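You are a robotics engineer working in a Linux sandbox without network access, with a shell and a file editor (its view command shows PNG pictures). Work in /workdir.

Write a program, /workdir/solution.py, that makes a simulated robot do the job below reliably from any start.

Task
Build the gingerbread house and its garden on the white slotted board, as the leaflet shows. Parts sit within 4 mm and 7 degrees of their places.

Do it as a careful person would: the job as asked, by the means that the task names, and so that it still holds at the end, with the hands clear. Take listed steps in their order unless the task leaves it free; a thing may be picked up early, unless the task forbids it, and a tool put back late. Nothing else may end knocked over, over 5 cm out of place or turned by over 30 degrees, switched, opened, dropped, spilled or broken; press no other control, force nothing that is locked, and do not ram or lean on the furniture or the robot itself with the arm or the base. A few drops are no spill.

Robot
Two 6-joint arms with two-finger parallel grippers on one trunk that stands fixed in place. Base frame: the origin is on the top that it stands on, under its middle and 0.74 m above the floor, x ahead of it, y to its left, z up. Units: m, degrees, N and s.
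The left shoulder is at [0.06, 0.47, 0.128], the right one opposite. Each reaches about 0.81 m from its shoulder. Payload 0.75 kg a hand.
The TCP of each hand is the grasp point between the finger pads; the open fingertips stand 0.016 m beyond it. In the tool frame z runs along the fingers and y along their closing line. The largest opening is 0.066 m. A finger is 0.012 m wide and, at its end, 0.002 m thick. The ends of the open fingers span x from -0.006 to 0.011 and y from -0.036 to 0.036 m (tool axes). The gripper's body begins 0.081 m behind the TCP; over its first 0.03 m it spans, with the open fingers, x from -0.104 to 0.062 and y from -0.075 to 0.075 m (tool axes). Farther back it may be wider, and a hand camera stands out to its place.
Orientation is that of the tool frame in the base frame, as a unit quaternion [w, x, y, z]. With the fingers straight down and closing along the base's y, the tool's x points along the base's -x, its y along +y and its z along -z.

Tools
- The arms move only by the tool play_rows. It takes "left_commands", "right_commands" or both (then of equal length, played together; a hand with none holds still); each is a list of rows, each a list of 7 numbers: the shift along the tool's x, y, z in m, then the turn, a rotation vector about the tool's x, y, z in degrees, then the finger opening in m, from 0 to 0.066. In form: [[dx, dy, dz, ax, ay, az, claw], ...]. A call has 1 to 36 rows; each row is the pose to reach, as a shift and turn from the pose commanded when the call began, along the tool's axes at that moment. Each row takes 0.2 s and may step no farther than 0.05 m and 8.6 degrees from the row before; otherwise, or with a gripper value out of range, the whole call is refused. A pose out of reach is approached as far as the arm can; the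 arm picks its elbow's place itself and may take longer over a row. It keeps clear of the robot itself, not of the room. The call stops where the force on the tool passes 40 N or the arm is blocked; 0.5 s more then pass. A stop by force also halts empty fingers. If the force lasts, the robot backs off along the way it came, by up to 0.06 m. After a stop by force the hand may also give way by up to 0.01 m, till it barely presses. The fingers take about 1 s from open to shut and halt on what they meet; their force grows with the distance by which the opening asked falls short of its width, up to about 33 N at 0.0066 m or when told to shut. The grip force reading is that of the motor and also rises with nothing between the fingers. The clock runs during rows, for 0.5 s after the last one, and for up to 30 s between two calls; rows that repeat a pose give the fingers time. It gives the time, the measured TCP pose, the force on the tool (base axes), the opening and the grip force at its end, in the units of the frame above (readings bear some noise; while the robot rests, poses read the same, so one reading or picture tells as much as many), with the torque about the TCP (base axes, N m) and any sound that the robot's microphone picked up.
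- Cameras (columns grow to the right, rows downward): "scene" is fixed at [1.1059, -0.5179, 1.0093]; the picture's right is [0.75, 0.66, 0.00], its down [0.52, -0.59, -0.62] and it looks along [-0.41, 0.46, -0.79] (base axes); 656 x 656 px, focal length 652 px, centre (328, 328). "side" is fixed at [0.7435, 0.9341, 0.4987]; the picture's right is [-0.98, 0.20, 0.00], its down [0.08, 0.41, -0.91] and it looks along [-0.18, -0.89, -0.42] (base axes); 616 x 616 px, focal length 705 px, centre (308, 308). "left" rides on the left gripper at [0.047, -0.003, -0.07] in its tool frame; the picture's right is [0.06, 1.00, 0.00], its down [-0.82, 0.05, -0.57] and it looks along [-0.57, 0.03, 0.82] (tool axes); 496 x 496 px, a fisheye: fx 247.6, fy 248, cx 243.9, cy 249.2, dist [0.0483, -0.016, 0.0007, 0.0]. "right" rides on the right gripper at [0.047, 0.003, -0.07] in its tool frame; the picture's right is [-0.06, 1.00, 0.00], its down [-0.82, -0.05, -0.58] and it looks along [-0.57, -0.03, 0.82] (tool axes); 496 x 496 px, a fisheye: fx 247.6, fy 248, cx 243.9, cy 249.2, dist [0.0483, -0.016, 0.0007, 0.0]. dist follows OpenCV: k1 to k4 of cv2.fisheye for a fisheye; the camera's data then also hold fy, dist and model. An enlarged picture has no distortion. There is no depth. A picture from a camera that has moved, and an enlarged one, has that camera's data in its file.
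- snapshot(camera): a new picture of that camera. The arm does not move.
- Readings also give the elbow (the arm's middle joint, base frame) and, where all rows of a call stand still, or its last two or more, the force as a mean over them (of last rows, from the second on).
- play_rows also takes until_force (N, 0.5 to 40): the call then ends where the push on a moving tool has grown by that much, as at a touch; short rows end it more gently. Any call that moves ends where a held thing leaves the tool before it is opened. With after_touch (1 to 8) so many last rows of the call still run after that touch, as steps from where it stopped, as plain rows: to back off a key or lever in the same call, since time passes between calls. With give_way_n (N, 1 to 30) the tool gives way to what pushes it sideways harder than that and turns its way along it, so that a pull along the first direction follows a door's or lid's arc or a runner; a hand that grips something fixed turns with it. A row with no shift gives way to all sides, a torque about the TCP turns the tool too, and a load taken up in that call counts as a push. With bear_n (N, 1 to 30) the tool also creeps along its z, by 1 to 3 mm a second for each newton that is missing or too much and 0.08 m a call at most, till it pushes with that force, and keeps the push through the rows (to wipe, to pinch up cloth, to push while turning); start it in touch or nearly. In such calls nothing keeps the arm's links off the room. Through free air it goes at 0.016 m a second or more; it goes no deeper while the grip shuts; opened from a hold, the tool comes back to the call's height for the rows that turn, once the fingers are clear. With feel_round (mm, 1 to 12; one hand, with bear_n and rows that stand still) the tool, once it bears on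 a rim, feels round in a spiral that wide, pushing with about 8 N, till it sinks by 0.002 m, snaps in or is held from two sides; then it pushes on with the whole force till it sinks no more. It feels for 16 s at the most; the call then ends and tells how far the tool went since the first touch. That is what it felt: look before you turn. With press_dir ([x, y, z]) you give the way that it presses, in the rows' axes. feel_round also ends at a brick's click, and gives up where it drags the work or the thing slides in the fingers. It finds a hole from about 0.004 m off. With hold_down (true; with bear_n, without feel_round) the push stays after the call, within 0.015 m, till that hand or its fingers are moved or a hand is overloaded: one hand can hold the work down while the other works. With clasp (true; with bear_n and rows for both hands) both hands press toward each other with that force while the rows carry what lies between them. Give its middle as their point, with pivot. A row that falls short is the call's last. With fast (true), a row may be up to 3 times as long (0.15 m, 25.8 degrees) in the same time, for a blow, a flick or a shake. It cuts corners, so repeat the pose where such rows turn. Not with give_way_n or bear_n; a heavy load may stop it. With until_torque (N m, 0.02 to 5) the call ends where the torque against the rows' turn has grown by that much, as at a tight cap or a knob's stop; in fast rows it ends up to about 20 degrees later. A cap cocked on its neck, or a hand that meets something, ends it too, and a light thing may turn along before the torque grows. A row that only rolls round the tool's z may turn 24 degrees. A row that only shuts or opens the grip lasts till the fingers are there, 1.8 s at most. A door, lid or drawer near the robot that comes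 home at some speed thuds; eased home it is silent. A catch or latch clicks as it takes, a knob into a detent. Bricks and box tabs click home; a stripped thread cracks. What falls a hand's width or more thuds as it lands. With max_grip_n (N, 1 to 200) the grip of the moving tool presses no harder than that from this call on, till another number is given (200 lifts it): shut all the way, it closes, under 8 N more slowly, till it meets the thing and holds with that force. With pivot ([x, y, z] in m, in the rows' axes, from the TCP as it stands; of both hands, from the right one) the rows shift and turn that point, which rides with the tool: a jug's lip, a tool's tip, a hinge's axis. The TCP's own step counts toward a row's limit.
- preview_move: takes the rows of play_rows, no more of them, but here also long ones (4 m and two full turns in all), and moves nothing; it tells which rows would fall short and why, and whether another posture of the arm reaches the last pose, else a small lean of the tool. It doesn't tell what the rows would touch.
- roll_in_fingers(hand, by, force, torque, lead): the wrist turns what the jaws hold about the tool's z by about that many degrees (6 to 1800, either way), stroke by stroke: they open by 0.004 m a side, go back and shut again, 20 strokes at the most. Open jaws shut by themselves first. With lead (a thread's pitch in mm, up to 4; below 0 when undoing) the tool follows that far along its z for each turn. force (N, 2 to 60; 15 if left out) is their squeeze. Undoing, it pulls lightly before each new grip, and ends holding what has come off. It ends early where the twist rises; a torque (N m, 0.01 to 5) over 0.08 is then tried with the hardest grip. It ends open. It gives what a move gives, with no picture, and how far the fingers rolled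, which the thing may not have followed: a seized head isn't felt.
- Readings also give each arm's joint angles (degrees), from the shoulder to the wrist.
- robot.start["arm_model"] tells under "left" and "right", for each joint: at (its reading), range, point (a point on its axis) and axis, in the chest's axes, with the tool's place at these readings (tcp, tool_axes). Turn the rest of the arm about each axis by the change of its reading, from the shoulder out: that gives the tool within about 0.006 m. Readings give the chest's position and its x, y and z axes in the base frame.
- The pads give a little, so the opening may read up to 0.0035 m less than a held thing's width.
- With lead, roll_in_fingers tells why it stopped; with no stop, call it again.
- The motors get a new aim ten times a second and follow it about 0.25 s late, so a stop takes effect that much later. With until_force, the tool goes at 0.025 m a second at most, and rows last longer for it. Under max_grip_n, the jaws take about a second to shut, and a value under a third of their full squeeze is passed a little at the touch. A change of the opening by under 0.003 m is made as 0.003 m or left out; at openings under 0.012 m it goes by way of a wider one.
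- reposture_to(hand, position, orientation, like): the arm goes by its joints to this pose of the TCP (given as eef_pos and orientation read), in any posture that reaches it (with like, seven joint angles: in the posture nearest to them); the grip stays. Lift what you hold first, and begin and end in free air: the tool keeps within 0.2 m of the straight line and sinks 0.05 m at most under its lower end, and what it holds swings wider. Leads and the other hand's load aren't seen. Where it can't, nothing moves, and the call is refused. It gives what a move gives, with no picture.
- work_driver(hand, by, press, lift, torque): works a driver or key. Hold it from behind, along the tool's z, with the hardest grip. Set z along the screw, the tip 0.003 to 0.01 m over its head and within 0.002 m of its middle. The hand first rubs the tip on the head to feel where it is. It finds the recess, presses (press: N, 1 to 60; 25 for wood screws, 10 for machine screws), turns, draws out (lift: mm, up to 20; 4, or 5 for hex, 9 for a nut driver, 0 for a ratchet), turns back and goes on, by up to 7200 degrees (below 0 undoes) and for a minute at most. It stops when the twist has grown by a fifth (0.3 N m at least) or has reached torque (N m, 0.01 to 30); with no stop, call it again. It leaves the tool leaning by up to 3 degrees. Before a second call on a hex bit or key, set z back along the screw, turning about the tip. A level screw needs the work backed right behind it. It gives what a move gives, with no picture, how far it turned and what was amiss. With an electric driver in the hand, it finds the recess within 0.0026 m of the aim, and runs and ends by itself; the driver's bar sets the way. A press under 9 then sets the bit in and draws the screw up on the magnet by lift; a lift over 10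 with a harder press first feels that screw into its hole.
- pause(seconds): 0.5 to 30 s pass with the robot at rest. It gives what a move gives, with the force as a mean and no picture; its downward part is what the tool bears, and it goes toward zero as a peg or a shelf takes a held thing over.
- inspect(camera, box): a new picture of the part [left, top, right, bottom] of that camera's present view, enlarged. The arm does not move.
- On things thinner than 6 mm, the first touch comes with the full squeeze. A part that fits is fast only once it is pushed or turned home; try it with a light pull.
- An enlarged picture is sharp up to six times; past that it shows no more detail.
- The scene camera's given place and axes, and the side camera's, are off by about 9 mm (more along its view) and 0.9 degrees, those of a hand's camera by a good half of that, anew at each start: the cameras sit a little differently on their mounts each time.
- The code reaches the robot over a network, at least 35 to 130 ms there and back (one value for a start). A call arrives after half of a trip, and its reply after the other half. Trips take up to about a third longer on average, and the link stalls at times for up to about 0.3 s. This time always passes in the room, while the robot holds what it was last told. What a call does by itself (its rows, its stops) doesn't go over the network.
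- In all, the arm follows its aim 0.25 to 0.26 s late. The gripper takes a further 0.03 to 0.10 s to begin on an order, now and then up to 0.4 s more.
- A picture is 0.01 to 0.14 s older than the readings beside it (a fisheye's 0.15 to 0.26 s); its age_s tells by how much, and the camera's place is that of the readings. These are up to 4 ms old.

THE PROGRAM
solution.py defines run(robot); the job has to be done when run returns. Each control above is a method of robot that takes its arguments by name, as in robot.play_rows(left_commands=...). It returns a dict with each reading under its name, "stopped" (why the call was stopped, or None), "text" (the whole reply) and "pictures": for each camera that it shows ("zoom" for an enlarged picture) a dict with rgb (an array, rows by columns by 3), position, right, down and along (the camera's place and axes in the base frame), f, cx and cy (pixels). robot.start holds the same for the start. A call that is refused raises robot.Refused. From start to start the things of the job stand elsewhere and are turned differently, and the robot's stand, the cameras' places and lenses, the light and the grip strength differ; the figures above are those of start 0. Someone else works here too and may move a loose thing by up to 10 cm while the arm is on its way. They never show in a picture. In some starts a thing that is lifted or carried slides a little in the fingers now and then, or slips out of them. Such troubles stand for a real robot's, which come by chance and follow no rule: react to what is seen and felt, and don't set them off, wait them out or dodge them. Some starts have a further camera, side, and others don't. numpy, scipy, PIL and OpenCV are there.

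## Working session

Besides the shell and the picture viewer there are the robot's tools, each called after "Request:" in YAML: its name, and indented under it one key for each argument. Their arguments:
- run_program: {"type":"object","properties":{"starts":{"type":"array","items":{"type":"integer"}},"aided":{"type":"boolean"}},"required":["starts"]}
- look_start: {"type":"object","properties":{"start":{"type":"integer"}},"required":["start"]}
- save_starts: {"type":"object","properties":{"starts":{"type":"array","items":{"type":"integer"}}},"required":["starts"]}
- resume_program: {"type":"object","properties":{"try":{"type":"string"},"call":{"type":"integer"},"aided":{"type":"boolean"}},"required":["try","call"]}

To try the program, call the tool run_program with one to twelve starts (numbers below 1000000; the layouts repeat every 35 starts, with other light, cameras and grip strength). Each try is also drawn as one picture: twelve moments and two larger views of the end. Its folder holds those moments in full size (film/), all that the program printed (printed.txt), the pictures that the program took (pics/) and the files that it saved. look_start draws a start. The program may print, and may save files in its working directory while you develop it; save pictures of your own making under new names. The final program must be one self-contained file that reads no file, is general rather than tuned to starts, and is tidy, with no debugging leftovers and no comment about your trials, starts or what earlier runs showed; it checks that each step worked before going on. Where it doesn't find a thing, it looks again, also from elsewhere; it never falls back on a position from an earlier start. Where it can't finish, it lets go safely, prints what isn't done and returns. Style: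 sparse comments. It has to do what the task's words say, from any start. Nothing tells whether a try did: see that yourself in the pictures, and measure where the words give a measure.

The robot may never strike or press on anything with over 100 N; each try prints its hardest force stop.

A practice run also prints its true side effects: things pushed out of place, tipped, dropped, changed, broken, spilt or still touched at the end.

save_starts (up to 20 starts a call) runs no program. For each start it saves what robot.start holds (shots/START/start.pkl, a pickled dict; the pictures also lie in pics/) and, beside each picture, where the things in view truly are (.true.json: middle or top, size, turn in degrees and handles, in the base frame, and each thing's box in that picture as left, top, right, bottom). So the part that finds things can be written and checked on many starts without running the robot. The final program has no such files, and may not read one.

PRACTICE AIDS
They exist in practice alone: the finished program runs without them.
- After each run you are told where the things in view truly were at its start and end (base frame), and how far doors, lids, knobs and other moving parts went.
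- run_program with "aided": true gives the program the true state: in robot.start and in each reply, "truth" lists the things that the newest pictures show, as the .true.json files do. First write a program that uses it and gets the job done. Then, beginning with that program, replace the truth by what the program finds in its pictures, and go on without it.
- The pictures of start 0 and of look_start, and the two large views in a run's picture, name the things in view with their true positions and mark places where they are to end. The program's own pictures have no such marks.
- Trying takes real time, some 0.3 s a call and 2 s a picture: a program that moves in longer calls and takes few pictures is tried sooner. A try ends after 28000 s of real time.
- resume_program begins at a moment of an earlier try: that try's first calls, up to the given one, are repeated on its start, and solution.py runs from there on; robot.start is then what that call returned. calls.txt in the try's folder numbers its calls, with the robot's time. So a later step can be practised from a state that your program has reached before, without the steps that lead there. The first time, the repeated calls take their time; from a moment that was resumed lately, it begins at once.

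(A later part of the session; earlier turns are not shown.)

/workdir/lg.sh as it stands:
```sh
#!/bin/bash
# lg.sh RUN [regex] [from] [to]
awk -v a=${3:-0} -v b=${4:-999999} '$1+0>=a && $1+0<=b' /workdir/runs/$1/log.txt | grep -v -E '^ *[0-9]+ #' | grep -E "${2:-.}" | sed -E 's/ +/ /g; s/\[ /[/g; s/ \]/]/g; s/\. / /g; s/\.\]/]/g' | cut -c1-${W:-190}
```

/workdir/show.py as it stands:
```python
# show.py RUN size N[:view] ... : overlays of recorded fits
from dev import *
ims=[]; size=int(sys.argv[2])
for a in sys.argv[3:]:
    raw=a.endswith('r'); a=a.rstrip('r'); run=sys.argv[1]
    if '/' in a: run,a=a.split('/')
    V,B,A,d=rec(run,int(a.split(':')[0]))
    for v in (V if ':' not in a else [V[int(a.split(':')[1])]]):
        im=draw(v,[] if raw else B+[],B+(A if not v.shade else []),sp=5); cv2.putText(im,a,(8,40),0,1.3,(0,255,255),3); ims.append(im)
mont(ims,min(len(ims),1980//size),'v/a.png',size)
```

Request:
run_program:
  starts: [235,236,237,239,240,276,243,279,280,246,258,266]

```text
start 235: the program ran to its end; ended at 1643 s after 736 calls; force stops 0; side effects: none; picture: runs/032_start235/film.png
truly, at the start (base frame, m): slotted house board middle [0.505, 0.033, 0.01], turned 87.0 degrees; gingerbread wall middle [0.473, -0.363, 0.041], turned 94.0 degrees; gingerbread wall middle [0.401, -0.192, 0.041], turned 94.0 degrees; gingerbread gable middle [0.463, -0.221, 0.056], turned 94.0 degrees; gingerbread gable middle [0.411, -0.334, 0.056], turned 94.0 degrees; chocolate door biscuit middle [0.532, -0.384, 0.034], turned 94.0 degrees; gingerbread roof middle [0.625, -0.411, 0.025], turned 172.0 degrees; gingerbread roof middle [0.649, -0.272, 0.025], turned 112.0 degrees; gingerbread ridge middle [0.521, -0.207, 0.026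], turned 94.0 degrees; gingerbread chimney middle [0.676, -0.155, 0.012], turned 8.0 degrees; notched tree biscuit middle [0.433, 0.307, 0.047], turned 90.0 degrees; pointed tree biscuit middle [0.432, 0.417, 0.047], turned 90.0 degrees; gingerbread man middle [0.541, 0.363, 0.038], turned 90.0 degrees; snowman biscuit middle [0.54, 0.443, 0.037], turned 90.0 degrees; gingerbread fence middle [0.595, 0.281, 0.027], turned 90.0 degrees; gingerbread fence middle [0.595, 0.363, 0.027], turned 90.0 degrees
truly, at the end (base frame, m): slotted house board middle [0.499, 0.034, 0.01], turned 90.0 degrees; gingerbread wall middle [0.464, -0.025, 0.042], turned -180.0 degrees; gingerbread wall middle [0.464, 0.053, 0.042], turned -180.0 degrees; gingerbread gable middle [0.419, 0.014, 0.057], turned 90.0 degrees; gingerbread gable middle [0.509, 0.015, 0.057], turned 90.0 degrees; chocolate door biscuit middle [0.522, 0.014, 0.035], turned -91.0 degrees; gingerbread roof middle [0.464, 0.052, 0.102], turned -180.0 degrees; gingerbread roof middle [0.465, -0.023, 0.102], turned 0.0 degrees; gingerbread ridge middle [0.464, 0.014, 0.113], turned -180.0 degrees; gingerbread chimney middle [0.464, 0.014, 0.138], turned -179.0 degrees; notched tree biscuit middle [0.444, 0.129, 0.048], turned 90.0 degrees; pointed tree biscuit middle [0.444, 0.128, 0.062], turned 0.0 degrees; gingerbread man middle [0.531, 0.086, 0.039], turned 90.0 degrees; snowman biscuit middle [0.521, 0.14, 0.038], turned 90.0 degrees; gingerbread fence middle [0.583, 0.07, 0.028], turned 90.0 degrees; gingerbread fence middle [0.583, 0.132, 0.028], turned 90.0 degrees
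The house and its garden are built.

start 236: the program ran to its end; ended at 1532 s after 640 calls; force stops 0; side effects: none; picture: runs/032_start236/film.png
truly, at the start (base frame, m): slotted house board middle [0.495, 0.019, 0.01], turned -179.0 degrees; gingerbread wall middle [0.468, -0.405, 0.041], turned 92.0 degrees; gingerbread wall middle [0.402, -0.231, 0.041], turned 92.0 degrees; gingerbread gable middle [0.463, -0.262, 0.056], turned 92.0 degrees; gingerbread gable middle [0.407, -0.374, 0.056], turned 92.0 degrees; chocolate door biscuit middle [0.527, -0.427, 0.034], turned 92.0 degrees; gingerbread roof middle [0.599, -0.386, 0.026], turned 92.0 degrees; gingerbread roof middle [0.594, -0.238, 0.026], turned 92.0 degrees; gingerbread ridge middle [0.52, -0.25, 0.026], turned 92.0 degrees; gingerbread chimney middle [0.524, -0.362, 0.031], turned 92.0 degrees; notched tree biscuit middle [0.419, 0.255, 0.047], turned 87.0 degrees; pointed tree biscuit middle [0.424, 0.365, 0.047], turned 87.0 degrees; gingerbread man middle [0.53, 0.305, 0.038], turned 87.0 degrees; snowman biscuit middle [0.533, 0.385, 0.037], turned 87.0 degrees; gingerbread fence middle [0.58, 0.221, 0.027], turned 87.0 degrees; gingerbread fence middle [0.583, 0.303, 0.027], turned 87.0 degrees
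truly, at the end (base frame, m): slotted house board middle [0.498, 0.023, 0.01], turned 178.0 degrees; gingerbread wall middle [0.556, -0.014, 0.042], turned 88.0 degrees; gingerbread wall middle [0.478, -0.011, 0.042], turned 88.0 degrees; gingerbread gable middle [0.515, -0.057, 0.057], turned 178.0 degrees; gingerbread gable middle [0.518, 0.033, 0.057], turned 178.0 degrees; chocolate door biscuit middle [0.518, 0.045, 0.035], turned -2.0 degrees; gingerbread roof middle [0.554, -0.013, 0.102], turned 88.0 degrees; gingerbread roof middle [0.479, -0.01, 0.102], turned 88.0 degrees; gingerbread ridge middle [0.516, -0.012, 0.113], turned 88.0 degrees; gingerbread chimney middle [0.516, -0.012, 0.138], turned -92.0 degrees; notched tree biscuit middle [0.401, -0.028, 0.048], turned 178.0 degrees; pointed tree biscuit middle [0.401, -0.028, 0.062], turned 88.0 degrees; gingerbread man middle [0.447, 0.057, 0.039], turned 178.0 degrees; snowman biscuit middle [0.393, 0.049, 0.038], turned -2.0 degrees; gingerbread fence middle [0.591, 0.104, 0.028], turned -2.0 degrees; gingerbread fence middle [0.466, 0.108, 0.028], turned 178.0 degrees
The house and its garden are built.

start 237: the program did not end by itself; ended at 62 s after 29 calls; force stops 0; side effects: none; picture: runs/032_start237/film.png
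truly, at the start (base frame, m): slotted house board middle [0.53, 0.04, 0.01], turned 90.0 degrees; gingerbread wall middle [0.5, -0.353, 0.041], turned 90.0 degrees; gingerbread wall middle [0.438, -0.177, 0.041], turned 90.0 degrees; gingerbread gable middle [0.498, -0.21, 0.056], turned 90.0 degrees; gingerbread gable middle [0.439, -0.32, 0.056], turned 90.0 degrees; chocolate door biscuit middle [0.558, -0.376, 0.034], turned 90.0 degrees; gingerbread roof middle [0.665, -0.396, 0.026], turned -140.0 degrees; gingerbread roof middle [0.657, -0.146, 0.026], turned -2.0 degrees; gingerbread ridge middle [0.556, -0.199, 0.026], turned 90.0 degrees; gingerbread chimney middle [0.373, -0.427, 0.012], turned 119.0 degrees; notched tree biscuit middle [0.398, 0.308, 0.047], turned 89.0 degrees; pointed tree biscuit middle [0.4, 0.418, 0.047], turned 89.0 degrees; gingerbread man middle [0.507, 0.362, 0.038], turned 89.0 degrees; snowman biscuit middle [0.508, 0.442, 0.037], turned 89.0 degrees; gingerbread fence middle [0.56, 0.279, 0.027], turned 89.0 degrees; gingerbread fence middle [0.561, 0.361, 0.027], turned 89.0 degrees
truly, at the end (base frame, m): slotted house board middle [0.53, 0.04, 0.01], turned 90.0 degrees; gingerbread wall middle [0.5, -0.353, 0.041], turned 90.0 degrees; gingerbread wall middle [0.438, -0.177, 0.041], turned 90.0 degrees; gingerbread gable middle [0.498, -0.21, 0.056], turned 90.0 degrees; gingerbread gable middle [0.439, -0.32, 0.056], turned 90.0 degrees; chocolate door biscuit middle [0.558, -0.376, 0.034], turned 90.0 degrees; gingerbread roof middle [0.665, -0.396, 0.026], turned -140.0 degrees; gingerbread roof middle [0.657, -0.146, 0.026], turned -2.0 degrees; gingerbread ridge middle [0.556, -0.199, 0.026], turned 90.0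 degrees; gingerbread chimney middle [0.373, -0.427, 0.012], turned 119.0 degrees; notched tree biscuit middle [0.398, 0.308, 0.047], turned 89.0 degrees; pointed tree biscuit middle [0.4, 0.418, 0.047], turned 89.0 degrees; gingerbread man middle [0.507, 0.362, 0.038], turned 89.0 degrees; snowman biscuit middle [0.508, 0.442, 0.037], turned 89.0 degrees; gingerbread fence middle [0.56, 0.279, 0.027], turned 89.0 degrees; gingerbread fence middle [0.561, 0.361, 0.027], turned 89.0 degrees

start 239: the program ran to its end; ended at 1638 s after 684 calls; force stops 0; side effects: none; picture: runs/032_start239/film.png
truly, at the start (base frame, m): slotted house board middle [0.48, -0.01, 0.01], turned 90.0 degrees; gingerbread wall middle [0.429, -0.406, 0.041], turned 92.0 degrees; gingerbread wall middle [0.363, -0.233, 0.041], turned 92.0 degrees; gingerbread gable middle [0.424, -0.263, 0.056], turned 92.0 degrees; gingerbread gable middle [0.368, -0.375, 0.056], turned 92.0 degrees; chocolate door biscuit middle [0.488, -0.428, 0.034], turned 92.0 degrees; gingerbread roof middle [0.615, -0.392, 0.023], turned 103.0 degrees; gingerbread roof middle [0.595, -0.225, 0.026], turned -82.0 degrees; gingerbread ridge middle [0.482, -0.252, 0.026], turned 92.0 degrees; gingerbread chimney middle [0.295, -0.426, 0.012], turned 129.0 degrees; notched tree biscuit middle [0.411, 0.225, 0.047], turned 89.0 degrees; pointed tree biscuit middle [0.412, 0.335, 0.047], turned 89.0 degrees; gingerbread man middle [0.519, 0.279, 0.038], turned 89.0 degrees; snowman biscuit middle [0.52, 0.359, 0.037], turned 89.0 degrees; gingerbread fence middle [0.572, 0.197, 0.027], turned 89.0 degrees; gingerbread fence middle [0.573, 0.279, 0.027], turned 89.0 degrees
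truly, at the end (base frame, m): slotted house board middle [0.482, -0.005, 0.01], turned 91.0 degrees; gingerbread wall middle [0.447, -0.065, 0.042], turned -179.0 degrees; gingerbread wall middle [0.446, 0.013, 0.042], turned -179.0 degrees; gingerbread gable middle [0.402, -0.026, 0.057], turned 91.0 degrees; gingerbread gable middle [0.492, -0.025, 0.057], turned 91.0 degrees; chocolate door biscuit middle [0.505, -0.025, 0.035], turned -89.0 degrees; gingerbread roof middle [0.447, 0.012, 0.102], turned -179.0 degrees; gingerbread roof middle [0.449, -0.063, 0.102], turned 1.0 degrees; gingerbread ridge middle [0.448, -0.025, 0.113], turned -179.0 degrees; gingerbread chimney middle [0.448, -0.025, 0.138], turned 1.0 degrees; notched tree biscuit middle [0.425, 0.089, 0.048], turned -89.0 degrees; pointed tree biscuit middle [0.426, 0.088, 0.062], turned 1.0 degrees; gingerbread man middle [0.513, 0.047, 0.039], turned 91.0 degrees; snowman biscuit middle [0.502, 0.101, 0.038], turned 92.0 degrees; gingerbread fence middle [0.568, -0.094, 0.028], turned 91.0 degrees; gingerbread fence middle [0.566, 0.031, 0.028], turned 91.0 degrees
The house and its garden are built.

start 240: the program ran to its end; ended at 1616 s after 698 calls; force stops 0; side effects: none; picture: runs/032_start240/film.png
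truly, at the start (base frame, m): slotted house board middle [0.533, 0.027, 0.01], turned 88.0 degrees; gingerbread wall middle [0.466, -0.366, 0.041], turned 88.0 degrees; gingerbread wall middle [0.413, -0.188, 0.041], turned 88.0 degrees; gingerbread gable middle [0.472, -0.223, 0.056], turned 88.0 degrees; gingerbread gable middle [0.408, -0.331, 0.056], turned 88.0 degrees; chocolate door biscuit middle [0.523, -0.392, 0.034], turned 88.0 degrees; gingerbread roof middle [0.648, -0.364, 0.025], turned 59.0 degrees; gingerbread roof middle [0.604, -0.209, 0.026], turned 88.0 degrees; gingerbread ridge middle [0.53, -0.215, 0.026], turned 88.0 degrees; gingerbread chimney middle [0.517, -0.318, 0.031], turned 105.0 degrees; notched tree biscuit middle [0.432, 0.28, 0.047], turned 94.0 degrees; pointed tree biscuit middle [0.424, 0.39, 0.047], turned 94.0 degrees; gingerbread man middle [0.536, 0.343, 0.038], turned 94.0 degrees; snowman biscuit middle [0.53, 0.423, 0.037], turned 94.0 degrees; gingerbread fence middle [0.596, 0.265, 0.027], turned 94.0 degrees; gingerbread fence middle [0.59, 0.347, 0.027], turned 94.0 degrees
truly, at the end (base frame, m): slotted house board middle [0.522, 0.023, 0.01], turned 87.0 degrees; gingerbread wall middle [0.483, -0.033, 0.042], turned 177.0 degrees; gingerbread wall middle [0.488, 0.044, 0.042], turned 177.0 degrees; gingerbread gable middle [0.44, 0.008, 0.057], turned 87.0 degrees; gingerbread gable middle [0.531, 0.003, 0.057], turned 87.0 degrees; chocolate door biscuit middle [0.543, 0.002, 0.035], turned -94.0 degrees; gingerbread roof middle [0.482, -0.032, 0.102], turned -3.0 degrees; gingerbread roof middle [0.49, 0.043, 0.102], turned 177.0 degrees; gingerbread ridge middle [0.486, 0.006, 0.113], turned 177.0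 degrees; gingerbread chimney middle [0.486, 0.006, 0.138], turned 177.0 degrees; notched tree biscuit middle [0.473, 0.121, 0.048], turned 87.0 degrees; pointed tree biscuit middle [0.473, 0.122, 0.062], turned -3.0 degrees; gingerbread man middle [0.557, 0.073, 0.039], turned 86.0 degrees; snowman biscuit middle [0.55, 0.128, 0.038], turned 87.0 degrees; gingerbread fence middle [0.608, 0.053, 0.028], turned 87.0 degrees; gingerbread fence middle [0.611, 0.116, 0.028], turned 87.0 degrees
The house and its garden are built.

start 276: the program ran to its end; ended at 1546 s after 623 calls; force stops 0; side effects: none; picture: runs/032_start276/film.png
truly, at the start (base frame, m): slotted house board middle [0.489, -0.007, 0.01], turned -87.0 degrees; gingerbread wall middle [0.438, -0.422, 0.041], turned 84.0 degrees; gingerbread wall middle [0.396, -0.241, 0.041], turned 84.0 degrees; gingerbread gable middle [0.452, -0.28, 0.056], turned 84.0 degrees; gingerbread gable middle [0.382, -0.383, 0.056], turned 84.0 degrees; chocolate door biscuit middle [0.493, -0.452, 0.034], turned 84.0 degrees; gingerbread roof middle [0.592, -0.423, 0.026], turned 121.0 degrees; gingerbread roof middle [0.585, -0.274, 0.026], turned 84.0 degrees; gingerbread ridge middle [0.511, -0.276, 0.026], turned 84.0 degrees; gingerbread chimney middle [0.317, -0.427, 0.012], turned 162.0 degrees; notched tree biscuit middle [0.39, 0.251, 0.047], turned 90.0 degrees; pointed tree biscuit middle [0.39, 0.361, 0.047], turned 90.0 degrees; gingerbread man middle [0.498, 0.306, 0.038], turned 90.0 degrees; snowman biscuit middle [0.498, 0.386, 0.037], turned 90.0 degrees; gingerbread fence middle [0.552, 0.224, 0.027], turned 90.0 degrees; gingerbread fence middle [0.552, 0.306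, 0.027], turned 90.0 degrees
truly, at the end (base frame, m): slotted house board middle [0.497, -0.005, 0.01], turned -91.0 degrees; gingerbread wall middle [0.533, 0.054, 0.042], turned -1.0 degrees; gingerbread wall middle [0.532, -0.024, 0.042], turned 179.0 degrees; gingerbread gable middle [0.578, 0.014, 0.057], turned 89.0 degrees; gingerbread gable middle [0.488, 0.016, 0.057], turned 89.0 degrees; chocolate door biscuit middle [0.475, 0.016, 0.035], turned -91.0 degrees; gingerbread roof middle [0.535, 0.052, 0.102], turned 179.0 degrees; gingerbread roof middle [0.533, -0.023, 0.102], turned -1.0 degrees; gingerbread ridge middle [0.533, 0.015, 0.113], turned 179.0 degrees; gingerbread chimney middle [0.532, 0.016, 0.138], turned 179.0 degrees; notched tree biscuit middle [0.551, -0.1, 0.048], turned -91.0 degrees; pointed tree biscuit middle [0.551, -0.1, 0.062], turned 179.0 degrees; gingerbread man middle [0.464, -0.056, 0.039], turned -91.0 degrees; snowman biscuit middle [0.474, -0.11, 0.038], turned 89.0 degrees; gingerbread fence middle [0.415, 0.086, 0.028], turned 89.0 degrees; gingerbread fence middle [0.413, -0.038, 0.028], turned -91.0 degrees
The house and its garden are built.

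start 243: the program ran to its end; ended at 1463 s after 467 calls; force stops 0; side effects: none; picture: runs/032_start243/film.png
truly, at the start (base frame, m): slotted house board middle [0.516, 0.064, 0.01], turned 3.0 degrees; gingerbread wall middle [0.475, -0.364, 0.041], turned 88.0 degrees; gingerbread wall middle [0.423, -0.185, 0.041], turned 88.0 degrees; gingerbread gable middle [0.481, -0.221, 0.056], turned 88.0 degrees; gingerbread gable middle [0.417, -0.328, 0.056], turned 88.0 degrees; chocolate door biscuit middle [0.532, -0.39, 0.034], turned 88.0 degrees; gingerbread roof middle [0.637, -0.367, 0.026], turned -2.0 degrees; gingerbread roof middle [0.646, -0.15, 0.026], turned -121.0 degrees; gingerbread ridge middle [0.54, -0.213, 0.026], turned 88.0 degrees; gingerbread chimney middle [0.535, -0.325, 0.031], turned 88.0 degrees; notched tree biscuit middle [0.45, 0.303, 0.047], turned 81.0 degrees; pointed tree biscuit middle [0.466, 0.411, 0.047], turned 81.0 degrees; gingerbread man middle [0.565, 0.341, 0.038], turned 81.0 degrees; snowman biscuit middle [0.576, 0.42, 0.037], turned 81.0 degrees; gingerbread fence middle [0.606, 0.252, 0.027], turned 81.0 degrees; gingerbread fence middle [0.618, 0.333, 0.027], turned 81.0 degrees
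truly, at the end (base frame, m): slotted house board middle [0.437, -0.133, 0.01], turned 2.0 degrees; gingerbread wall middle [0.378, -0.1, 0.042], turned 92.0 degrees; gingerbread wall middle [0.454, -0.097, 0.042], turned -88.0 degrees; gingerbread gable middle [0.414, -0.051, 0.057], turned -178.0 degrees; gingerbread gable middle [0.417, -0.147, 0.057], turned -178.0 degrees; chocolate door biscuit middle [0.418, -0.156, 0.035], turned 2.0 degrees; gingerbread roof middle [0.453, -0.097, 0.102], turned 92.0 degrees; gingerbread roof middle [0.373, -0.081, 0.097], turned 80.0 degrees; gingerbread ridge middle [0.498, -0.332, 0.026], turned 91.0 degrees; gingerbread chimney middle [0.501, -0.443, 0.031], turned 91.0 degrees; notched tree biscuit middle [0.418, 0.406, 0.047], turned 86.0 degrees; pointed tree biscuit middle [0.426, 0.515, 0.047], turned 86.0 degrees; gingerbread man middle [0.53, 0.453, 0.038], turned 86.0 degrees; snowman biscuit middle [0.536, 0.532, 0.037], turned 85.0 degrees; gingerbread fence middle [0.577, 0.366, 0.027], turned 86.0 degrees; gingerbread fence middle [0.584, 0.448, 0.027], turned 85.0 degrees
  File "solution.py", line 2254, in persist
    troubled(self, action, trouble)  #D
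    ~~~~~~~~^^^^^^^^^^^^^^^^^^^^^^^
  File "solution.py", line 2610, in troubled
    raise Abort()
<run_path>.Abort

start 279: the program did not end by itself; ended at 62 s after 29 calls; force stops 0; side effects: none; picture: runs/032_start279/film.png
truly, at the start (base frame, m): slotted house board middle [0.507, 0.045, 0.01], turned 90.0 degrees; gingerbread wall middle [0.43, -0.353, 0.041], turned 90.0 degrees; gingerbread wall middle [0.37, -0.177, 0.041], turned 90.0 degrees; gingerbread gable middle [0.43, -0.21, 0.056], turned 90.0 degrees; gingerbread gable middle [0.37, -0.32, 0.056], turned 90.0 degrees; chocolate door biscuit middle [0.488, -0.377, 0.034], turned 90.0 degrees; gingerbread roof middle [0.624, -0.346, 0.021], turned 88.0 degrees; gingerbread roof middle [0.57, -0.175, 0.026], turned -90.0 degrees; gingerbread ridge middle [0.488, -0.2, 0.026], turned 90.0 degrees; gingerbread chimney middle [0.5, -0.334, 0.031], turned 17.0 degrees; notched tree biscuit middle [0.389, 0.311, 0.047], turned 89.0 degrees; pointed tree biscuit middle [0.392, 0.421, 0.047], turned 89.0 degrees; gingerbread man middle [0.498, 0.363, 0.038], turned 89.0 degrees; snowman biscuit middle [0.5, 0.443, 0.037], turned 89.0 degrees; gingerbread fence middle [0.55, 0.28, 0.027], turned 89.0 degrees; gingerbread fence middle [0.552, 0.362, 0.027], turned 89.0 degrees
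truly, at the end (base frame, m): slotted house board middle [0.507, 0.045, 0.01], turned 90.0 degrees; gingerbread wall middle [0.43, -0.353, 0.041], turned 90.0 degrees; gingerbread wall middle [0.37, -0.177, 0.041], turned 90.0 degrees; gingerbread gable middle [0.43, -0.21, 0.056], turned 90.0 degrees; gingerbread gable middle [0.37, -0.32, 0.056], turned 90.0 degrees; chocolate door biscuit middle [0.488, -0.377, 0.034], turned 90.0 degrees; gingerbread roof middle [0.624, -0.346, 0.021], turned 88.0 degrees; gingerbread roof middle [0.57, -0.175, 0.026], turned -90.0 degrees; gingerbread ridge middle [0.488, -0.2, 0.026], turned 90.0 degrees; gingerbread chimney middle [0.5, -0.334, 0.031], turned 17.0 degrees; notched tree biscuit middle [0.389, 0.311, 0.047], turned 89.0 degrees; pointed tree biscuit middle [0.392, 0.421, 0.047], turned 89.0 degrees; gingerbread man middle [0.498, 0.363, 0.038], turned 89.0 degrees; snowman biscuit middle [0.5, 0.443, 0.037], turned 89.0 degrees; gingerbread fence middle [0.55, 0.28, 0.027], turned 89.0 degrees; gingerbread fence middle [0.552, 0.362, 0.027], turned 89.0 degrees

start 280: the program ran to its end; ended at 1705 s after 719 calls; force stops 0; side effects: none; picture: runs/032_start280/film.png
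truly, at the start (base frame, m): slotted house board middle [0.554, 0.058, 0.01], turned -12.0 degrees; gingerbread wall middle [0.519, -0.359, 0.041], turned 94.0 degrees; gingerbread wall middle [0.446, -0.189, 0.041], turned 94.0 degrees; gingerbread gable middle [0.508, -0.217, 0.056], turned 94.0 degrees; gingerbread gable middle [0.457, -0.331, 0.056], turned 94.0 degrees; chocolate door biscuit middle [0.579, -0.379, 0.034], turned 94.0 degrees; gingerbread roof middle [0.665, -0.349, 0.026], turned 78.0 degrees; gingerbread roof middle [0.638, -0.188, 0.026], turned 94.0 degrees; gingerbread ridge middle [0.565, -0.202, 0.026], turned 94.0 degrees; gingerbread chimney middle [0.579, -0.289, 0.031], turned -156.0 degrees; notched tree biscuit middle [0.402, 0.327, 0.047], turned 78.0 degrees; pointed tree biscuit middle [0.424, 0.435, 0.047], turned 78.0 degrees; gingerbread man middle [0.519, 0.36, 0.038], turned 78.0 degrees; snowman biscuit middle [0.535, 0.438, 0.037], turned 78.0 degrees; gingerbread fence middle [0.555, 0.268, 0.027], turned 78.0 degrees; gingerbread fence middle [0.572, 0.349, 0.027], turned 78.0 degrees
truly, at the end (base frame, m): slotted house board middle [0.55, 0.054, 0.01], turned -3.0 degrees; gingerbread wall middle [0.493, 0.092, 0.042], turned -93.0 degrees; gingerbread wall middle [0.571, 0.088, 0.042], turned -94.0 degrees; gingerbread gable middle [0.534, 0.135, 0.057], turned 177.0 degrees; gingerbread gable middle [0.53, 0.045, 0.057], turned 177.0 degrees; chocolate door biscuit middle [0.529, 0.033, 0.035], turned 177.0 degrees; gingerbread roof middle [0.569, 0.088, 0.102], turned 87.0 degrees; gingerbread roof middle [0.495, 0.093, 0.102], turned -93.0 degrees; gingerbread ridge middle [0.532, 0.09, 0.113], turned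 -93.0 degrees; gingerbread chimney middle [0.532, 0.089, 0.138], turned -93.0 degrees; notched tree biscuit middle [0.648, 0.104, 0.048], turned -3.0 degrees; pointed tree biscuit middle [0.648, 0.104, 0.062], turned 87.0 degrees; gingerbread man middle [0.6, 0.02, 0.039], turned -3.0 degrees; snowman biscuit middle [0.654, 0.027, 0.038], turned -3.0 degrees; gingerbread fence middle [0.455, -0.025, 0.028], turned -3.0 degrees; gingerbread fence middle [0.58, -0.031, 0.028], turned -3.0 degrees
The house and its garden are built.

start 246: the program ran to its end; ended at 1539 s after 637 calls; force stops 0; side effects: none; picture: runs/032_start246/film.png
truly, at the start (base frame, m): slotted house board middle [0.426, -0.012, 0.01], turned 94.0 degrees; gingerbread wall middle [0.415, -0.414, 0.041], turned 82.0 degrees; gingerbread wall middle [0.382, -0.231, 0.041], turned 82.0 degrees; gingerbread gable middle [0.436, -0.273, 0.056], turned 82.0 degrees; gingerbread gable middle [0.361, -0.373, 0.056], turned 82.0 degrees; chocolate door biscuit middle [0.469, -0.447, 0.034], turned 82.0 degrees; gingerbread roof middle [0.569, -0.46, 0.026], turned 153.0 degrees; gingerbread roof middle [0.607, -0.285, 0.026], turned -1.0 degrees; gingerbread ridge middle [0.495, -0.271, 0.026], turned 82.0 degrees; gingerbread chimney middle [0.468, -0.362, 0.031], turned 118.0 degrees; notched tree biscuit middle [0.366, 0.259, 0.047], turned 80.0 degrees; pointed tree biscuit middle [0.385, 0.367, 0.047], turned 80.0 degrees; gingerbread man middle [0.482, 0.294, 0.038], turned 80.0 degrees; snowman biscuit middle [0.496, 0.373, 0.037], turned 80.0 degrees; gingerbread fence middle [0.52, 0.204, 0.027], turned 80.0 degrees; gingerbread fence middle [0.535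, 0.284, 0.027], turned 80.0 degrees
truly, at the end (base frame, m): slotted house board middle [0.433, -0.011, 0.01], turned 91.0 degrees; gingerbread wall middle [0.399, -0.071, 0.042], turned -179.0 degrees; gingerbread wall middle [0.397, 0.007, 0.042], turned -179.0 degrees; gingerbread gable middle [0.353, -0.032, 0.057], turned 91.0 degrees; gingerbread gable middle [0.444, -0.031, 0.057], turned 91.0 degrees; chocolate door biscuit middle [0.456, -0.031, 0.035], turned 91.0 degrees; gingerbread roof middle [0.4, -0.069, 0.102], turned -179.0 degrees; gingerbread roof middle [0.398, 0.006, 0.102], turned 1.0 degrees; gingerbread ridge middle [0.398, -0.031, 0.113], turned -179.0 degrees; gingerbread chimney middle [0.399, -0.031, 0.138], turned -179.0 degrees; notched tree biscuit middle [0.376, 0.083, 0.048], turned 91.0 degrees; pointed tree biscuit middle [0.376, 0.082, 0.062], turned 1.0 degrees; gingerbread man middle [0.464, 0.041, 0.039], turned 91.0 degrees; snowman biscuit middle [0.453, 0.095, 0.038], turned 91.0 degrees; gingerbread fence middle [0.519, -0.1, 0.028], turned 91.0 degrees; gingerbread fence middle [0.516, 0.026, 0.028], turned 91.0 degrees
The house and its garden are built.

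start 258: the program ran to its end; ended at 1252 s after 656 calls; force stops 0; side effects: none; picture: runs/032_start258/film.png
truly, at the start (base frame, m): slotted house board middle [0.454, -0.016, 0.01], turned -176.0 degrees; gingerbread wall middle [0.406, -0.41, 0.041], turned 85.0 degrees; gingerbread wall middle [0.362, -0.23, 0.041], turned 85.0 degrees; gingerbread gable middle [0.419, -0.268, 0.056], turned 85.0 degrees; gingerbread gable middle [0.35, -0.372, 0.056], turned 85.0 degrees; chocolate door biscuit middle [0.462, -0.439, 0.034], turned 85.0 degrees; gingerbread roof middle [0.588, -0.421, 0.025], turned -5.0 degrees; gingerbread roof middle [0.552, -0.26, 0.026], turned 85.0 degrees; gingerbread ridge middle [0.477, -0.263, 0.026], turned 85.0 degrees; gingerbread chimney middle [0.466, -0.399, 0.031], turned -15.0 degrees; notched tree biscuit middle [0.386, 0.249, 0.047], turned 89.0 degrees; pointed tree biscuit middle [0.387, 0.359, 0.047], turned 89.0 degrees; gingerbread man middle [0.494, 0.302, 0.038], turned 89.0 degrees; snowman biscuit middle [0.495, 0.382, 0.037], turned 89.0 degrees; gingerbread fence middle [0.547, 0.22, 0.027], turned 89.0 degrees; gingerbread fence middle [0.546, 0.302, 0.027], turned 89.0 degrees
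truly, at the end (base frame, m): slotted house board middle [0.464, -0.015, 0.01], turned -180.0 degrees; gingerbread wall middle [0.523, -0.05, 0.042], turned 90.0 degrees; gingerbread wall middle [0.445, -0.05, 0.042], turned 90.0 degrees; gingerbread gable middle [0.484, -0.095, 0.057], turned -180.0 degrees; gingerbread gable middle [0.484, -0.005, 0.057], turned -180.0 degrees; chocolate door biscuit middle [0.484, 0.008, 0.035], turned 0.0 degrees; gingerbread roof middle [0.522, -0.05, 0.102], turned 90.0 degrees; gingerbread roof middle [0.447, -0.05, 0.102], turned -90.0 degrees; gingerbread ridge middle [0.484, -0.049, 0.113], turned 90.0 degrees; gingerbread chimney middle [0.484, -0.05, 0.138], turned 91.0 degrees; notched tree biscuit middle [0.369, -0.07, 0.048], turned -180.0 degrees; pointed tree biscuit middle [0.369, -0.07, 0.062], turned 90.0 degrees; gingerbread man middle [0.412, 0.017, 0.039], turned -180.0 degrees; snowman biscuit middle [0.358, 0.007, 0.038], turned 0.0 degrees; gingerbread fence middle [0.554, 0.069, 0.028], turned 0.0 degrees; gingerbread fence middle [0.429, 0.069, 0.028], turned -180.0 degrees
The house and its garden are built.

start 266: the program ran to its end; ended at 1677 s after 705 calls; force stops 0; side effects: none; picture: runs/032_start266/film.png
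truly, at the start (base frame, m): slotted house board middle [0.453, -0.002, 0.01], turned 91.0 degrees; gingerbread wall middle [0.44, -0.41, 0.041], turned 93.0 degrees; gingerbread wall middle [0.371, -0.237, 0.041], turned 93.0 degrees; gingerbread gable middle [0.433, -0.267, 0.056], turned 93.0 degrees; gingerbread gable middle [0.379, -0.38, 0.056], turned 93.0 degrees; chocolate door biscuit middle [0.5, -0.431, 0.034], turned 93.0 degrees; gingerbread roof middle [0.601, -0.445, 0.026], turned -10.0 degrees; gingerbread roof middle [0.6, -0.259, 0.026], turned -45.0 degrees; gingerbread ridge middle [0.49, -0.254, 0.026], turned 93.0 degrees; gingerbread chimney middle [0.647, -0.383, 0.012], turned 113.0 degrees; notched tree biscuit middle [0.391, 0.222, 0.047], turned 89.0 degrees; pointed tree biscuit middle [0.394, 0.332, 0.047], turned 89.0 degrees; gingerbread man middle [0.501, 0.274, 0.038], turned 89.0 degrees; snowman biscuit middle [0.503, 0.354, 0.037], turned 89.0 degrees; gingerbread fence middle [0.553, 0.191, 0.027], turned 89.0 degrees; gingerbread fence middle [0.555, 0.273, 0.027], turned 89.0 degrees
truly, at the end (base frame, m): slotted house board middle [0.455, 0.001, 0.01], turned 87.0 degrees; gingerbread wall middle [0.417, -0.057, 0.042], turned 178.0 degrees; gingerbread wall middle [0.421, 0.021, 0.042], turned 178.0 degrees; gingerbread gable middle [0.374, -0.016, 0.057], turned 88.0 degrees; gingerbread gable middle [0.464, -0.02, 0.057], turned 88.0 degrees; chocolate door biscuit middle [0.476, -0.02, 0.035], turned -93.0 degrees; gingerbread roof middle [0.422, 0.02, 0.102], turned -2.0 degrees; gingerbread roof middle [0.419, -0.055, 0.102], turned 178.0 degrees; gingerbread ridge middle [0.42, -0.018, 0.113], turned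 178.0 degrees; gingerbread chimney middle [0.42, -0.018, 0.138], turned 178.0 degrees; notched tree biscuit middle [0.404, 0.098, 0.048], turned 88.0 degrees; pointed tree biscuit middle [0.404, 0.098, 0.062], turned -2.0 degrees; gingerbread man middle [0.49, 0.051, 0.039], turned 87.0 degrees; snowman biscuit middle [0.481, 0.106, 0.038], turned 87.0 degrees; gingerbread fence middle [0.535, -0.093, 0.028], turned 87.0 degrees; gingerbread fence middle [0.541, 0.031, 0.028], turned 87.0 degrees
The house and its garden are built.
```

```bash
cd /workdir; for s in 237 279; do echo == $s; ls runs/032_start$s | head -30; cat runs/032_start$s/printed.txt | tail; tail -5 runs/032_start$s/calls.txt | cut -c1-200; tail -12 runs/032_start$s/log.txt | cut -c1-200; done; free -m; cat /sys/fs/cgroup/memory.max /sys/fs/cgroup/memory.peak /sys/fs/cgroup/memory.events 2>/dev/null; dmesg 2>/dev/null | tail
```

```text
== 237
calls.txt
film
film.png
log.txt
pics
printed.txt
rec001.pkl
rec002.pkl
rec003.pkl
rec004.pkl
rec005.pkl
rec006.pkl
rec007.pkl
solution.py
25 56.4 s play_rows
26 56.6 s snapshot
27 61.0 s play_rows
28 61.2 s snapshot
29 61.9 s inspect
  98 ## LAG left 35.216 -12.117 100.041 0.031 84.967 -0.02 -16.577 5.019 83.674 -0.299 86.316 3.43 -16.845 4.72 82.584 -0.435 86.322 3.739 -16.376 5.317 83.209 -0.506 86.69 3.688 51.793 17.137 16.367 
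  98 #   follow 12 dq [ 0.2   0.3  -0.46 -0.21  0.37  0.26] way [-1  1 -1 -1  1  1] dp [0.95 0.44 0.37] F [-7.4, 1.5, -3.9]
 103    observe h share 0.94 814 | tool 0.00/0 [ -4.8 -16.9   0.1   0.1   0.8   1. ] rec 6
 103 #   route 2 2.00
 105 ## LAG left -16.376 5.317 83.209 -0.506 86.69 3.688 17.711 25.454 70.005 -31.279 99.72 115.317 18.15 24.79 69.107 -31.704 99.869 115.581 17.846 25.325 70.233 -31.196 99.451 115.496 34.087 20.137 
 105 #   follow 15 dq [ 0.14 -0.13  0.23  0.08 -0.27  0.18] way [ 1  1 -1 -1  1  1] dp [-0.11  1.19 -0.4 ] F [-8.9, -3.8, -2.6]
 110    observe h share 0.84 974 rec 7
 113 #     blue lollipop 0.95 -0.56 75.00 [452.41 268.67  35.13] 1.13 -5.22
 114 #     blue lollipop 0.24 -0.50 65.00 [452.46 343.25  36.51] 3.26 -5.83
 115 #     blue lollipop 0.17 -0.36 51.00 [450.48 417.04  35.4 ] 2.22 -4.86
 116 #     blue lollipop 0.00 -0.23 14.00 [483.99 -93.58  36.83] 0.26 -6.77
 117 #     blue lollipop 0.07 -0.55 83.00 [476.3  345.    30.05] 0.46 -3.97
== 279
calls.txt
film
film.png
log.txt
pics
printed.txt
rec001.pkl
rec002.pkl
rec003.pkl
rec004.pkl
rec005.pkl
rec006.pkl
rec007.pkl
solution.py
25 56.8 s play_rows
26 56.8 s snapshot
27 61.0 s play_rows
28 61.1 s snapshot
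29 61.9 s inspect
 115 #     red lollipop 0.18 -0.58 74.00 [450.26 280.84  35.69] 2.38 -5.44
 116 #     red lollipop 0.16 -0.60 82.00 [451.77 431.96  35.82] 2.26 -5.19
 117 #     red lollipop 0.18 -0.00 14.00 [568.81 -13.84  36.75] 0.32 -6.85
 118 #     red lollipop 0.15 -0.53 70.00 [476.46 355.42  30.45] 1.29 -4.15
 138 #     red lollipop 0.85 0.59 95.00 [388.71 486.17  15.01] 102.92 -0.43
 234 #     red lollipop 0.81 0.58 97.00 [388.87 486.27  15.2 ] 103.88 -0.53
 234 #     red lollipop 0.71 0.54 56.00 [386.26 486.95   7.79] 81.56 -1.84
 234  find red lollipop 1.25 [373.2 460.4  21.9 -50.4  94.2  43.7] 102.92
 235 #     green lollipop 0.21 -0.58 73.00 [450.24 280.84  35.69] 2.41 -5.44
 236 #     green lollipop 0.16 -0.59 82.00 [451.78 431.95  35.8 ] 2.26 -5.21
 236 #     green lollipop 0.11 -0.08 15.00 [568.5   48.27  36.68] 0.56 -6.92
 237 #     green lollipop 0.14 -0.51 69.00 [476.37 354.97  29.69] 1.03 -3.64
               total        used        free      shared  buff/cache   available
Mem:            3984         424        2685          13        1141        3560
Swap:              0           0           0
```

```bash
cd /workdir && for s in 235 236 239 240 276 243 280 246 258 266; do echo == $s; W=200 ./lg.sh 032_start$s 'TROUBLE|UNBUILT|ROOFS|CENTRE|DONE'; done
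```

```text
== 235
1484 ROOFS [array([0.3, 0.6, 0]), array([0.8, 0.9, 0])]
1676 ROOFS [array([0.3, 0.6, 0]), array([0.8, 0.6, -0.1])]
2475 ROOFS [array([0.3, 0.4, -0.1]), array([0.9, 0.9, -0.2])]
2602 ROOFS [array([0.1, 0.6, 0.4]), array([0.5, 0.4, -0.2])]
2602 DONE [] [9, 14, 11]
== 236
1385 ROOFS [array([-0.7, 0.5, -0.2]), array([0.4, 0.6, 0.1])]
1524 ROOFS [array([-0.4, 0.1, -0.4]), array([0.3, 0.8, 0])]
2318 ROOFS [array([-0.6, 0.1, -0.2]), array([0.7, 0.9, -0])]
2424 ROOFS [array([-0.8, 0.4, -0.3]), array([0.8, 0.7, -0.3])]
2424 DONE [] [10, 5, 10]
== 239
1460 ROOFS [array([-1.5, 0.5, 0.1]), array([-0.4, 0.9, 0])]
1541 ROOFS [array([-1.3, 0.6, 0.1]), array([-0.7, 0.9, -0.2])]
2457 ROOFS [array([-1 , 0.4, -0.3]), array([-0.7, 1.1, -0.2])]
2581 ROOFS [array([-0.5, 0.8, -0.1]), array([0.3, 0.4, 0])]
2581 DONE [] [5, 3, 6]
== 240
 832 TROUBLE dock Interrupted('the board has been moved') call 119 at ['dock', 'slide', 'push', 'verify']
1472 ROOFS [array([-1.9, 0.6, 0.1]), array([-0.8, 0.8, -0])]
1559 ROOFS [array([-1.9, 0.3, 0.1]), array([-2 , 0.7, -0.4])]
2501 ROOFS [array([-1.6, 0.3, 0.2]), array([-1.8, 0.8, 0.1])]
2611 ROOFS [array([-1.6, 0.6, 0.1]), array([-1.9, 0.9, -0.1])]
2611 DONE [] [7, 9, 13]
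== 276
1267 ROOFS [array([1.2, 0.7, -0.3]), array([-1.5, 0.4, -0.1])]
1456 ROOFS [array([1.4, 0.6, 0.3]), array([-2.1, 0.7, 0])]
2384 ROOFS [array([1.1, 0.6, -0.1]), array([-1.7, 0.3, -0])]
2496 ROOFS [array([0.9, 0.7, -0.4]), array([-1.9, 0.7, -0.1])]
2496 DONE [] [7, 10, 13]
== 243
1294 TROUBLE step Interrupted('the roof is not in its place') call 254 at ['step']
1340 TROUBLE step Missing(<<run_path>.Body object at 0x7f9d3ef98e50>) roof call 266 at ['step', 'fetch', 'pick']
1562 TROUBLE step Interrupted('no roof is to be found') call 317 at ['step']
1801 TROUBLE step Interrupted('no roof is to be found') call 367 at ['step']
2077 TROUBLE step Interrupted('no roof is to be found') call 417 at ['step']
2302 TROUBLE step Interrupted('no roof is to be found') call 467 at ['step']
== 280
1306 ROOFS [array([0.7, 0.5, 0.3]), array([-1.3, 0.7, 0])]
1528 ROOFS [array([-0.8, 0.3, -0.3]), array([-0.4, 0.5, 0.1])]
2454 ROOFS [array([-0.3, 1 , 0]), array([-0.5, 0.2, 0.3])]
2631 ROOFS [array([-0.4, 0.6, -0.2]), array([-0.4, 0.4, 0.2])]
2631 DONE [] [21, 8, 24]
== 246
1362 ROOFS [array([-0.1, 0.4, 0.2]), array([1 , 0.2, -0.1])]
1486 ROOFS [array([0.1, 0.8, 0.3]), array([1 , 0.7, 0.1])]
2319 ROOFS [array([0.2, 0.9, -0.1]), array([1.2, 0.6, 0.2])]
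2425 ROOFS [array([0.1, 0.9, 0.2]), array([0.7, -0.1, 0.1])]
2425 DONE [] [18, 18, 10]
== 258
1148 ROOFS [array([-0.1, 0.5, -0.2]), array([-0.4, 0.4, 0.1])]
1378 ROOFS [array([-0 , 0.5, -0.4]), array([-0.5, 0.7, 0.1])]
1980 ROOFS [array([0.1, 0.7, -0.3]), array([-0.3, 0.7, -0.1])]
2151 ROOFS [array([-0.2, 0.3, 0]), array([-0.2, 0.8, -0.1])]
2151 DONE [] [11, 5, 14]
== 266
1500 ROOFS [array([-1 , 0.4, -0.1]), array([1.3, 0.7, -0.2])]
1654 ROOFS [array([-1.1, 0.2, -0.2]), array([1.2, 0.6, 0.1])]
2573 ROOFS [array([-0.9, -0.2, -0]), array([1.4, 0.8, 0.1])]
2685 ROOFS [array([-1.1, 0.5, 0]), array([1.3, 0.8, -0.1])]
2685 DONE [] [8, 8, 11]
```

```bash
cd /workdir && cat src/c_find.py; for s in 235 236 239 240 276 243 280 246 258 266; do awk '$1>110 && $1<260 {if ($1-p>25 && p>0) print FILENAME, p, $1; p=$1}' runs/032_start$s/log.txt; done
```

```text
# ---------------------------------------------------------------- finding things anywhere

BASES = ('board', 'house rack', 'garden rack')
REGION = np.array([(130, -700), (790, 720)])


def rests(kind):
    """The attitudes in which a thing may be found."""
    if kind in TAB:
        return [np.eye(4), turn(0, rad(90))]
    if kind in LOLLIPOPS:
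        return [turn(1, rad(a)) for a in (0, 25, 45, 60, 72, 81, 90, 100, 115, 135)]
    if kind == 'chimney':
        return [np.eye(4), turn(0, rad(90)), turn(1, rad(90)), turn(0, np.pi)]
    return [np.eye(4), turn(0, rad(140)), turn(1, rad(160))] if kind == 'roof' else [np.eye(4)]


def gaps(shape, poses, others):
    """Clearance between a shape at each of these poses and the other bodies or the table."""
    p = apply(poses, shape.cloud[::1 + len(shape.cloud) // 60])
    least = apply(poses, shape.corners)[..., 2].min(1)
    centres = apply(poses, shape.centre[None])[:, 0]
    for other in others:
        near = other.distance(centres) < shape.radius + 5
        if near.any():
            least[near] = np.minimum(least[near], other.distance(p[near]).min(1))
    return least


class Evidence:
    """For each colour, where a picture shows it although no known thing accounts for it."""

    def __init__(self, view, known):
        self.view, self.maps = view, {}
        size = tuple(view.size[::-1])
        self.taken, self.covered = np.zeros((len(COLOURS),) + size, np.uint8), view.shaded.copy()
        for body in known:
            for points, colour in body.shape.pieces:
                flat = body.kind in BASES + ('leaflet',)
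                u = view.project(apply(body.T, body.shape.cloud if flat and len(body.shape.pieces) == 1 else points))
                hull = cv2.convexHull(np.clip(u, -9000, 9000).round().astype(np.int32))
                for image in (list(self.taken) if body.kind == 'leaflet' else [self.taken[colour]]) + [self.covered] * (not flat):
                    cv2.fillConvexPoly(image, hull, 1)
                    cv2.polylines(image, [hull], True, 1, 3)
        self.taken[[RED, PINK]] = self.taken[RED] | self.taken[PINK]

    def map(self, colour):
        if colour not in self.maps:
            like = self.view.colour(colour)
            self.maps[colour] = like * (1 - self.taken[colour]) * (1 - .5 * self.covered) - .6 * (1 - like) * (1 - self.covered)
        return self.maps[colour]

    def peaks(self, colour, radius, count):
        """Pixels at the middle of the strongest blobs of about this size (mm) over the table."""
        view = self.view
        u = np.stack(np.meshgrid(*[np.arange(0, n, 2.) for n in view.size]), -1)
        p = view.on_plane(u, 20)
        size = radius * view.f[0] / 2 / norm(p - view.camera.T[:3, 3], axis=-1)
        valid = view.inside(u, 1) & np.all((p[..., :2] > REGION[0]) & (p[..., :2] < REGION[1]), -1)
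        level = np.clip(np.round(np.log2(size * .6) * 2), 0, 9)
        small, value = np.maximum(self.map(colour), 0)[::2, ::2] * valid, np.zeros(valid.shape)
        for k in np.unique(level[valid]):
            value[valid & (level == k)] = cv2.GaussianBlur(small, (0, 0), 2 ** (k / 2))[valid & (level == k)]
        found = []
        while len(found) < count and value.max() > .1:
            i = np.unravel_index(value.argmax(), value.shape)
            found.append(u[i])
            value[norm(u - u[i], axis=-1) < 2.4 * size[i]] = 0
        return found

    def score(self, poses, skin):
        """The area of the right colour, less that of a wrong one, and the area in view."""
        p = apply(poses, skin[:, :3])
        normal = skin[:, 3:6] @ np.swapaxes(poses[:, :3, :3], 1, 2)
        u = self.view.project(p)
        area = np.maximum(np.sum(normal * unit(self.view.camera.T[:3, 3] - p), -1), 0) * skin[:, 7] * self.view.inside(u, 1)
        total = 0
        for colour in np.unique(skin[:, 6]).astype(int):
            i = skin[:, 6] == colour
            total = total + np.sum(area[:, i] * lookup(self.map(colour), u[:, i]), 1)
        return np.array([total, area.sum(1)])


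def colour_match(body, views, known):
    score, area = sum(Evidence(view, known).score(body.T[None], body.shape.skin(700)) for view in views)
    return score[0] / (area[0] + 1)


def propose(kind, views, known, count=3):
    """Poses in which a thing of this kind would explain the pictures, best first, each with its quality."""
    shape, rng = SHAPES[kind], np.random.default_rng(0)
    large = kind in BASES + ('leaflet',)
    evidence = [Evidence(view, known) for view in views]
    middle = shape.ball[0] if shape.ball else shape.centre
    key, radius = shape.ball[:0:-1] if shape.ball else (shape.pieces[0][1], shape.radius * .5)
    skins = [shape.skin(n) for n in (120, 700)]
    for k, T in RACK_SEATS.get(kind, ()):
        if k in TAB:
            skins = [np.vstack([s, np.c_[apply(T, t[:, :3]), t[:, 3:6] @ T[:3, :3].T, t[:, 6:]]])
                     for s, t in zip(skins, (SHAPES[k].skin(14), SHAPES[k].skin(50)))]
    solid = [b for b in known if b.kind in SHAPES]

    def merit(poses, skin, lawful=True):
        score, area = sum(e.score(poses, skin) for e in evidence)
        if lawful and not large:
            score = score - area * np.minimum(.04 * np.maximum(np.abs(gaps(shape, poses, solid)) - 1.5, 0), .6)
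        return score, score / (area + 1)

    attitudes = np.array([turn(2, a) @ R for R in rests(kind) for a in rad(np.arange(0, 360, 12))])
    offsets = apply(attitudes, middle[None])[:, 0]
    heights = offsets[:, 2] - apply(attitudes, shape.corners)[..., 2].min(1)
    levels, stray = ([0, 5, 14, 20, 28], 0) if shape.ball else ([0] * 60, .45) if large else ([0, 14, 20] * 5, .4)
    seeds, spots = [], []
    for e in evidence:
        for u in e.peaks(key, radius, 3):
            spot = e.view.on_plane(u, 20)
            if any(norm(spot - s) < .6 * radius for s in spots):
                continue
            spots.append(spot)
            poses = np.tile(attitudes, (len(levels), 1, 1))
            z = np.add.outer(levels, heights).reshape(-1, 1)
            poses[:, :3, 3] = e.view.on_plane(u[None], z) - np.tile(offsets, (len(levels), 1))
            poses[:, :2, 3] += rng.standard_normal((len(poses), 2)) * radius * stray
            poses = poses[np.argsort(-merit(poses, skins[0], False)[0])[:120]]
            score = merit(poses, skins[1])[0]
            for _ in range(4 if large else 2):
                seeds.append((score.max(), poses[score.argmax()]))
                score[np.sum(poses[:, :3, :3] * seeds[-1][1][:3, :3], (1, 2)) > 2.6] = -np.inf
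    found = []
    for _, T in sorted(seeds, key=lambda s: -s[0])[:2 * count + 2]:
        width = np.array([radius * .2, radius * .2, 3 * (not large), .1 * (not large), .1 * (not large), .15])
        for k in range(7):
            v = rng.standard_normal((50, 6)) * width * .68 ** k
            v[0] = 0
            c = apply(T, middle)
            moves = np.tile(np.eye(4), (len(v), 1, 1))
            moves[:, :3, :3] = Rotation.from_rotvec(v[:, 3:]).as_matrix()
            moves[:, :3, 3] = c + v[:, :3] - moves[:, :3, :3] @ c
            score, quality = merit(moves @ T, skins[1])
            T = moves[score.argmax()] @ T
        found.append((score.max(), quality[score.argmax()], T))
    return [(T, quality) for _, quality, T in sorted(found, key=lambda f: -f[0])[:count]]
runs/032_start276/log.txt 121 238
```

```bash
cd /workdir && W=210 ./lg.sh 032_start243 . 1150 1400
```

```text
1155 laid [-0.3 0 0.1 0.1 0.3 0.3] [-6.9, -3.7, 1.0]
1167 observe hs share 0.78 1248 | roof 0.71/248 [-1.6 -0.1 -1.3 -1.7 0.3 -0] rec 43
1167 RESULT roof [-1.8 -1 -1.4 -1.9 0.5 0] 0
1167 CHECKPOINT step5 call 233 cpu 114 robot t 667.00
1167 FETCH roof 1.74 inf [0 0 15] tilt 10.00
1178 observe h share 0.80 506 ground 0.90 wider 1 5 2 | roof 0.54/149 [9.7 9.8 0.7 5.4 0.3 7.1] rec 44
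1183 gripped 16.80 33.00 [0 0.4 1.6 -0.2 -0.1 -0.1]
1261 observe hs share 0.76 1438 ground 0.75 wider 1 5 2 | roof 0.59/350 [13.4 -4.1 -0.5 -5.3 -0 1.5] rec 45
1276 observe hs share 0.81 1480 | roof 0.72/352 [-0.1 0 0.1 0.1 -0.1 -0.1] rec 46
1280 above [-0.8 -3.7 4.4 0.1 0.1 -0.3] -1.00
1284 laid [-0.1 -3.4 0.1 -0.5 -0.1 -0.3] [4.4, 7.4, 2.0]
1293 track board 0.50 0.50 [-0.9 1.6 0 0 0 0.4]
1294 observe hs share 0.66 1791 ground 0.59 wider 1 5 3 | roof 0.49/381 [8.8 -7.2 4.1 0.4 2.9 0] rec 47
1294 RESULT roof [8.6 -10.7 4.4 -0.1 2.8 -0.3] 1
1294 TROUBLE step Interrupted('the roof is not in its place') call 254 at ['step']
1294 CHECKPOINT trouble254 call 254 cpu 121 robot t 712.90
1301 observe s share 0.81 1253 rec 48
1307 observe ssss share 0.87 6016 rec 49
1312 observe ssss share 0.87 6012 ground 0.84 wider 1 20 3 | wall 0.53/12 [-1.2 0.1 -0.3 -4 -1.7 2] rec 50
1312 audit wall 0.30 17.00 0.53 -0.02
1314 observe ssss share 0.89 6032 | roof 0.77/303 [2.2 0.9 -0.3 -1.2 0 -0.4] rec 51
1314 audit roof 0.35 290.00 0.80 0.11
1315 observe ssss share 0.90 6032 | chimney 0.85/78 [-1.6 0.7 0.1 0.7 -0.9 0.4] rec 52
1315 audit chimney 0.32 78.00 0.91 0.48
1316 FETCH roof 1.03 inf [-0 0 15] tilt 0.00
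1333 observe h share 0.81 678 ground 0.93 wider 1 1 3 | roof 0.40/160 [5.3 4.5 1.6 3 -3.9 -1.8] rec 53
1337 gripped 0.00 26.10 [-0.7 -0.5 1.9 -0.1 -0.2 0.2]
1340 TROUBLE step Missing(<<run_path>.Body object at 0x7f9d3ef98e50>) roof call 266 at ['step', 'fetch', 'pick']
1340 CHECKPOINT trouble266 call 266 cpu 131 robot t 751.00
1346 observe s share 0.82 1234 rec 54
1351 observe ssss share 0.88 5912 rec 55
1354 observe ssss share 0.89 5928 | wall 0.60/64 [-2.9 0.9 -0.5 5.4 0.6 -3] rec 56
1355 audit wall 0.32 69.00 0.66 0.05
1358 observe ssss share 0.89 5936 ground 0.85 wider 1 1 2 | gable 0.50/117 [-0.2 -0.1 0.3 -3.7 0 -0.5] rec 57
1358 audit gable 0.26 110.00 0.53 -0.00
1361 observe ssss share 0.90 5942 | gable 0.83/143 [0.3 0.3 -0.1 3.7 -0.1 -0.1] rec 58
1361 audit gable 0.32 144.00 0.89 0.10
1372 observe h share 0.80 1038 rec 59
1376 observe h share 0.83 776 rec 60
1383 find roof 0.49 [380.5 -82.7 93.3 32.8 -32.8 -83.6] 42.16
1383 seek [371.35 -75.12 110.77] ['roof'] rec 61
1392 glimpse roof 0.52 [421.41 -606.58 16.27]
1395 observe h share 0.91 341 rec 62
1399 observe h share 0.99 320 rec 63
```

```bash
cd /workdir && python3 show.py 032_start243 660 44:0 45:0 45:1 46:0 46:1 47:1
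```

```text
(no output)
```

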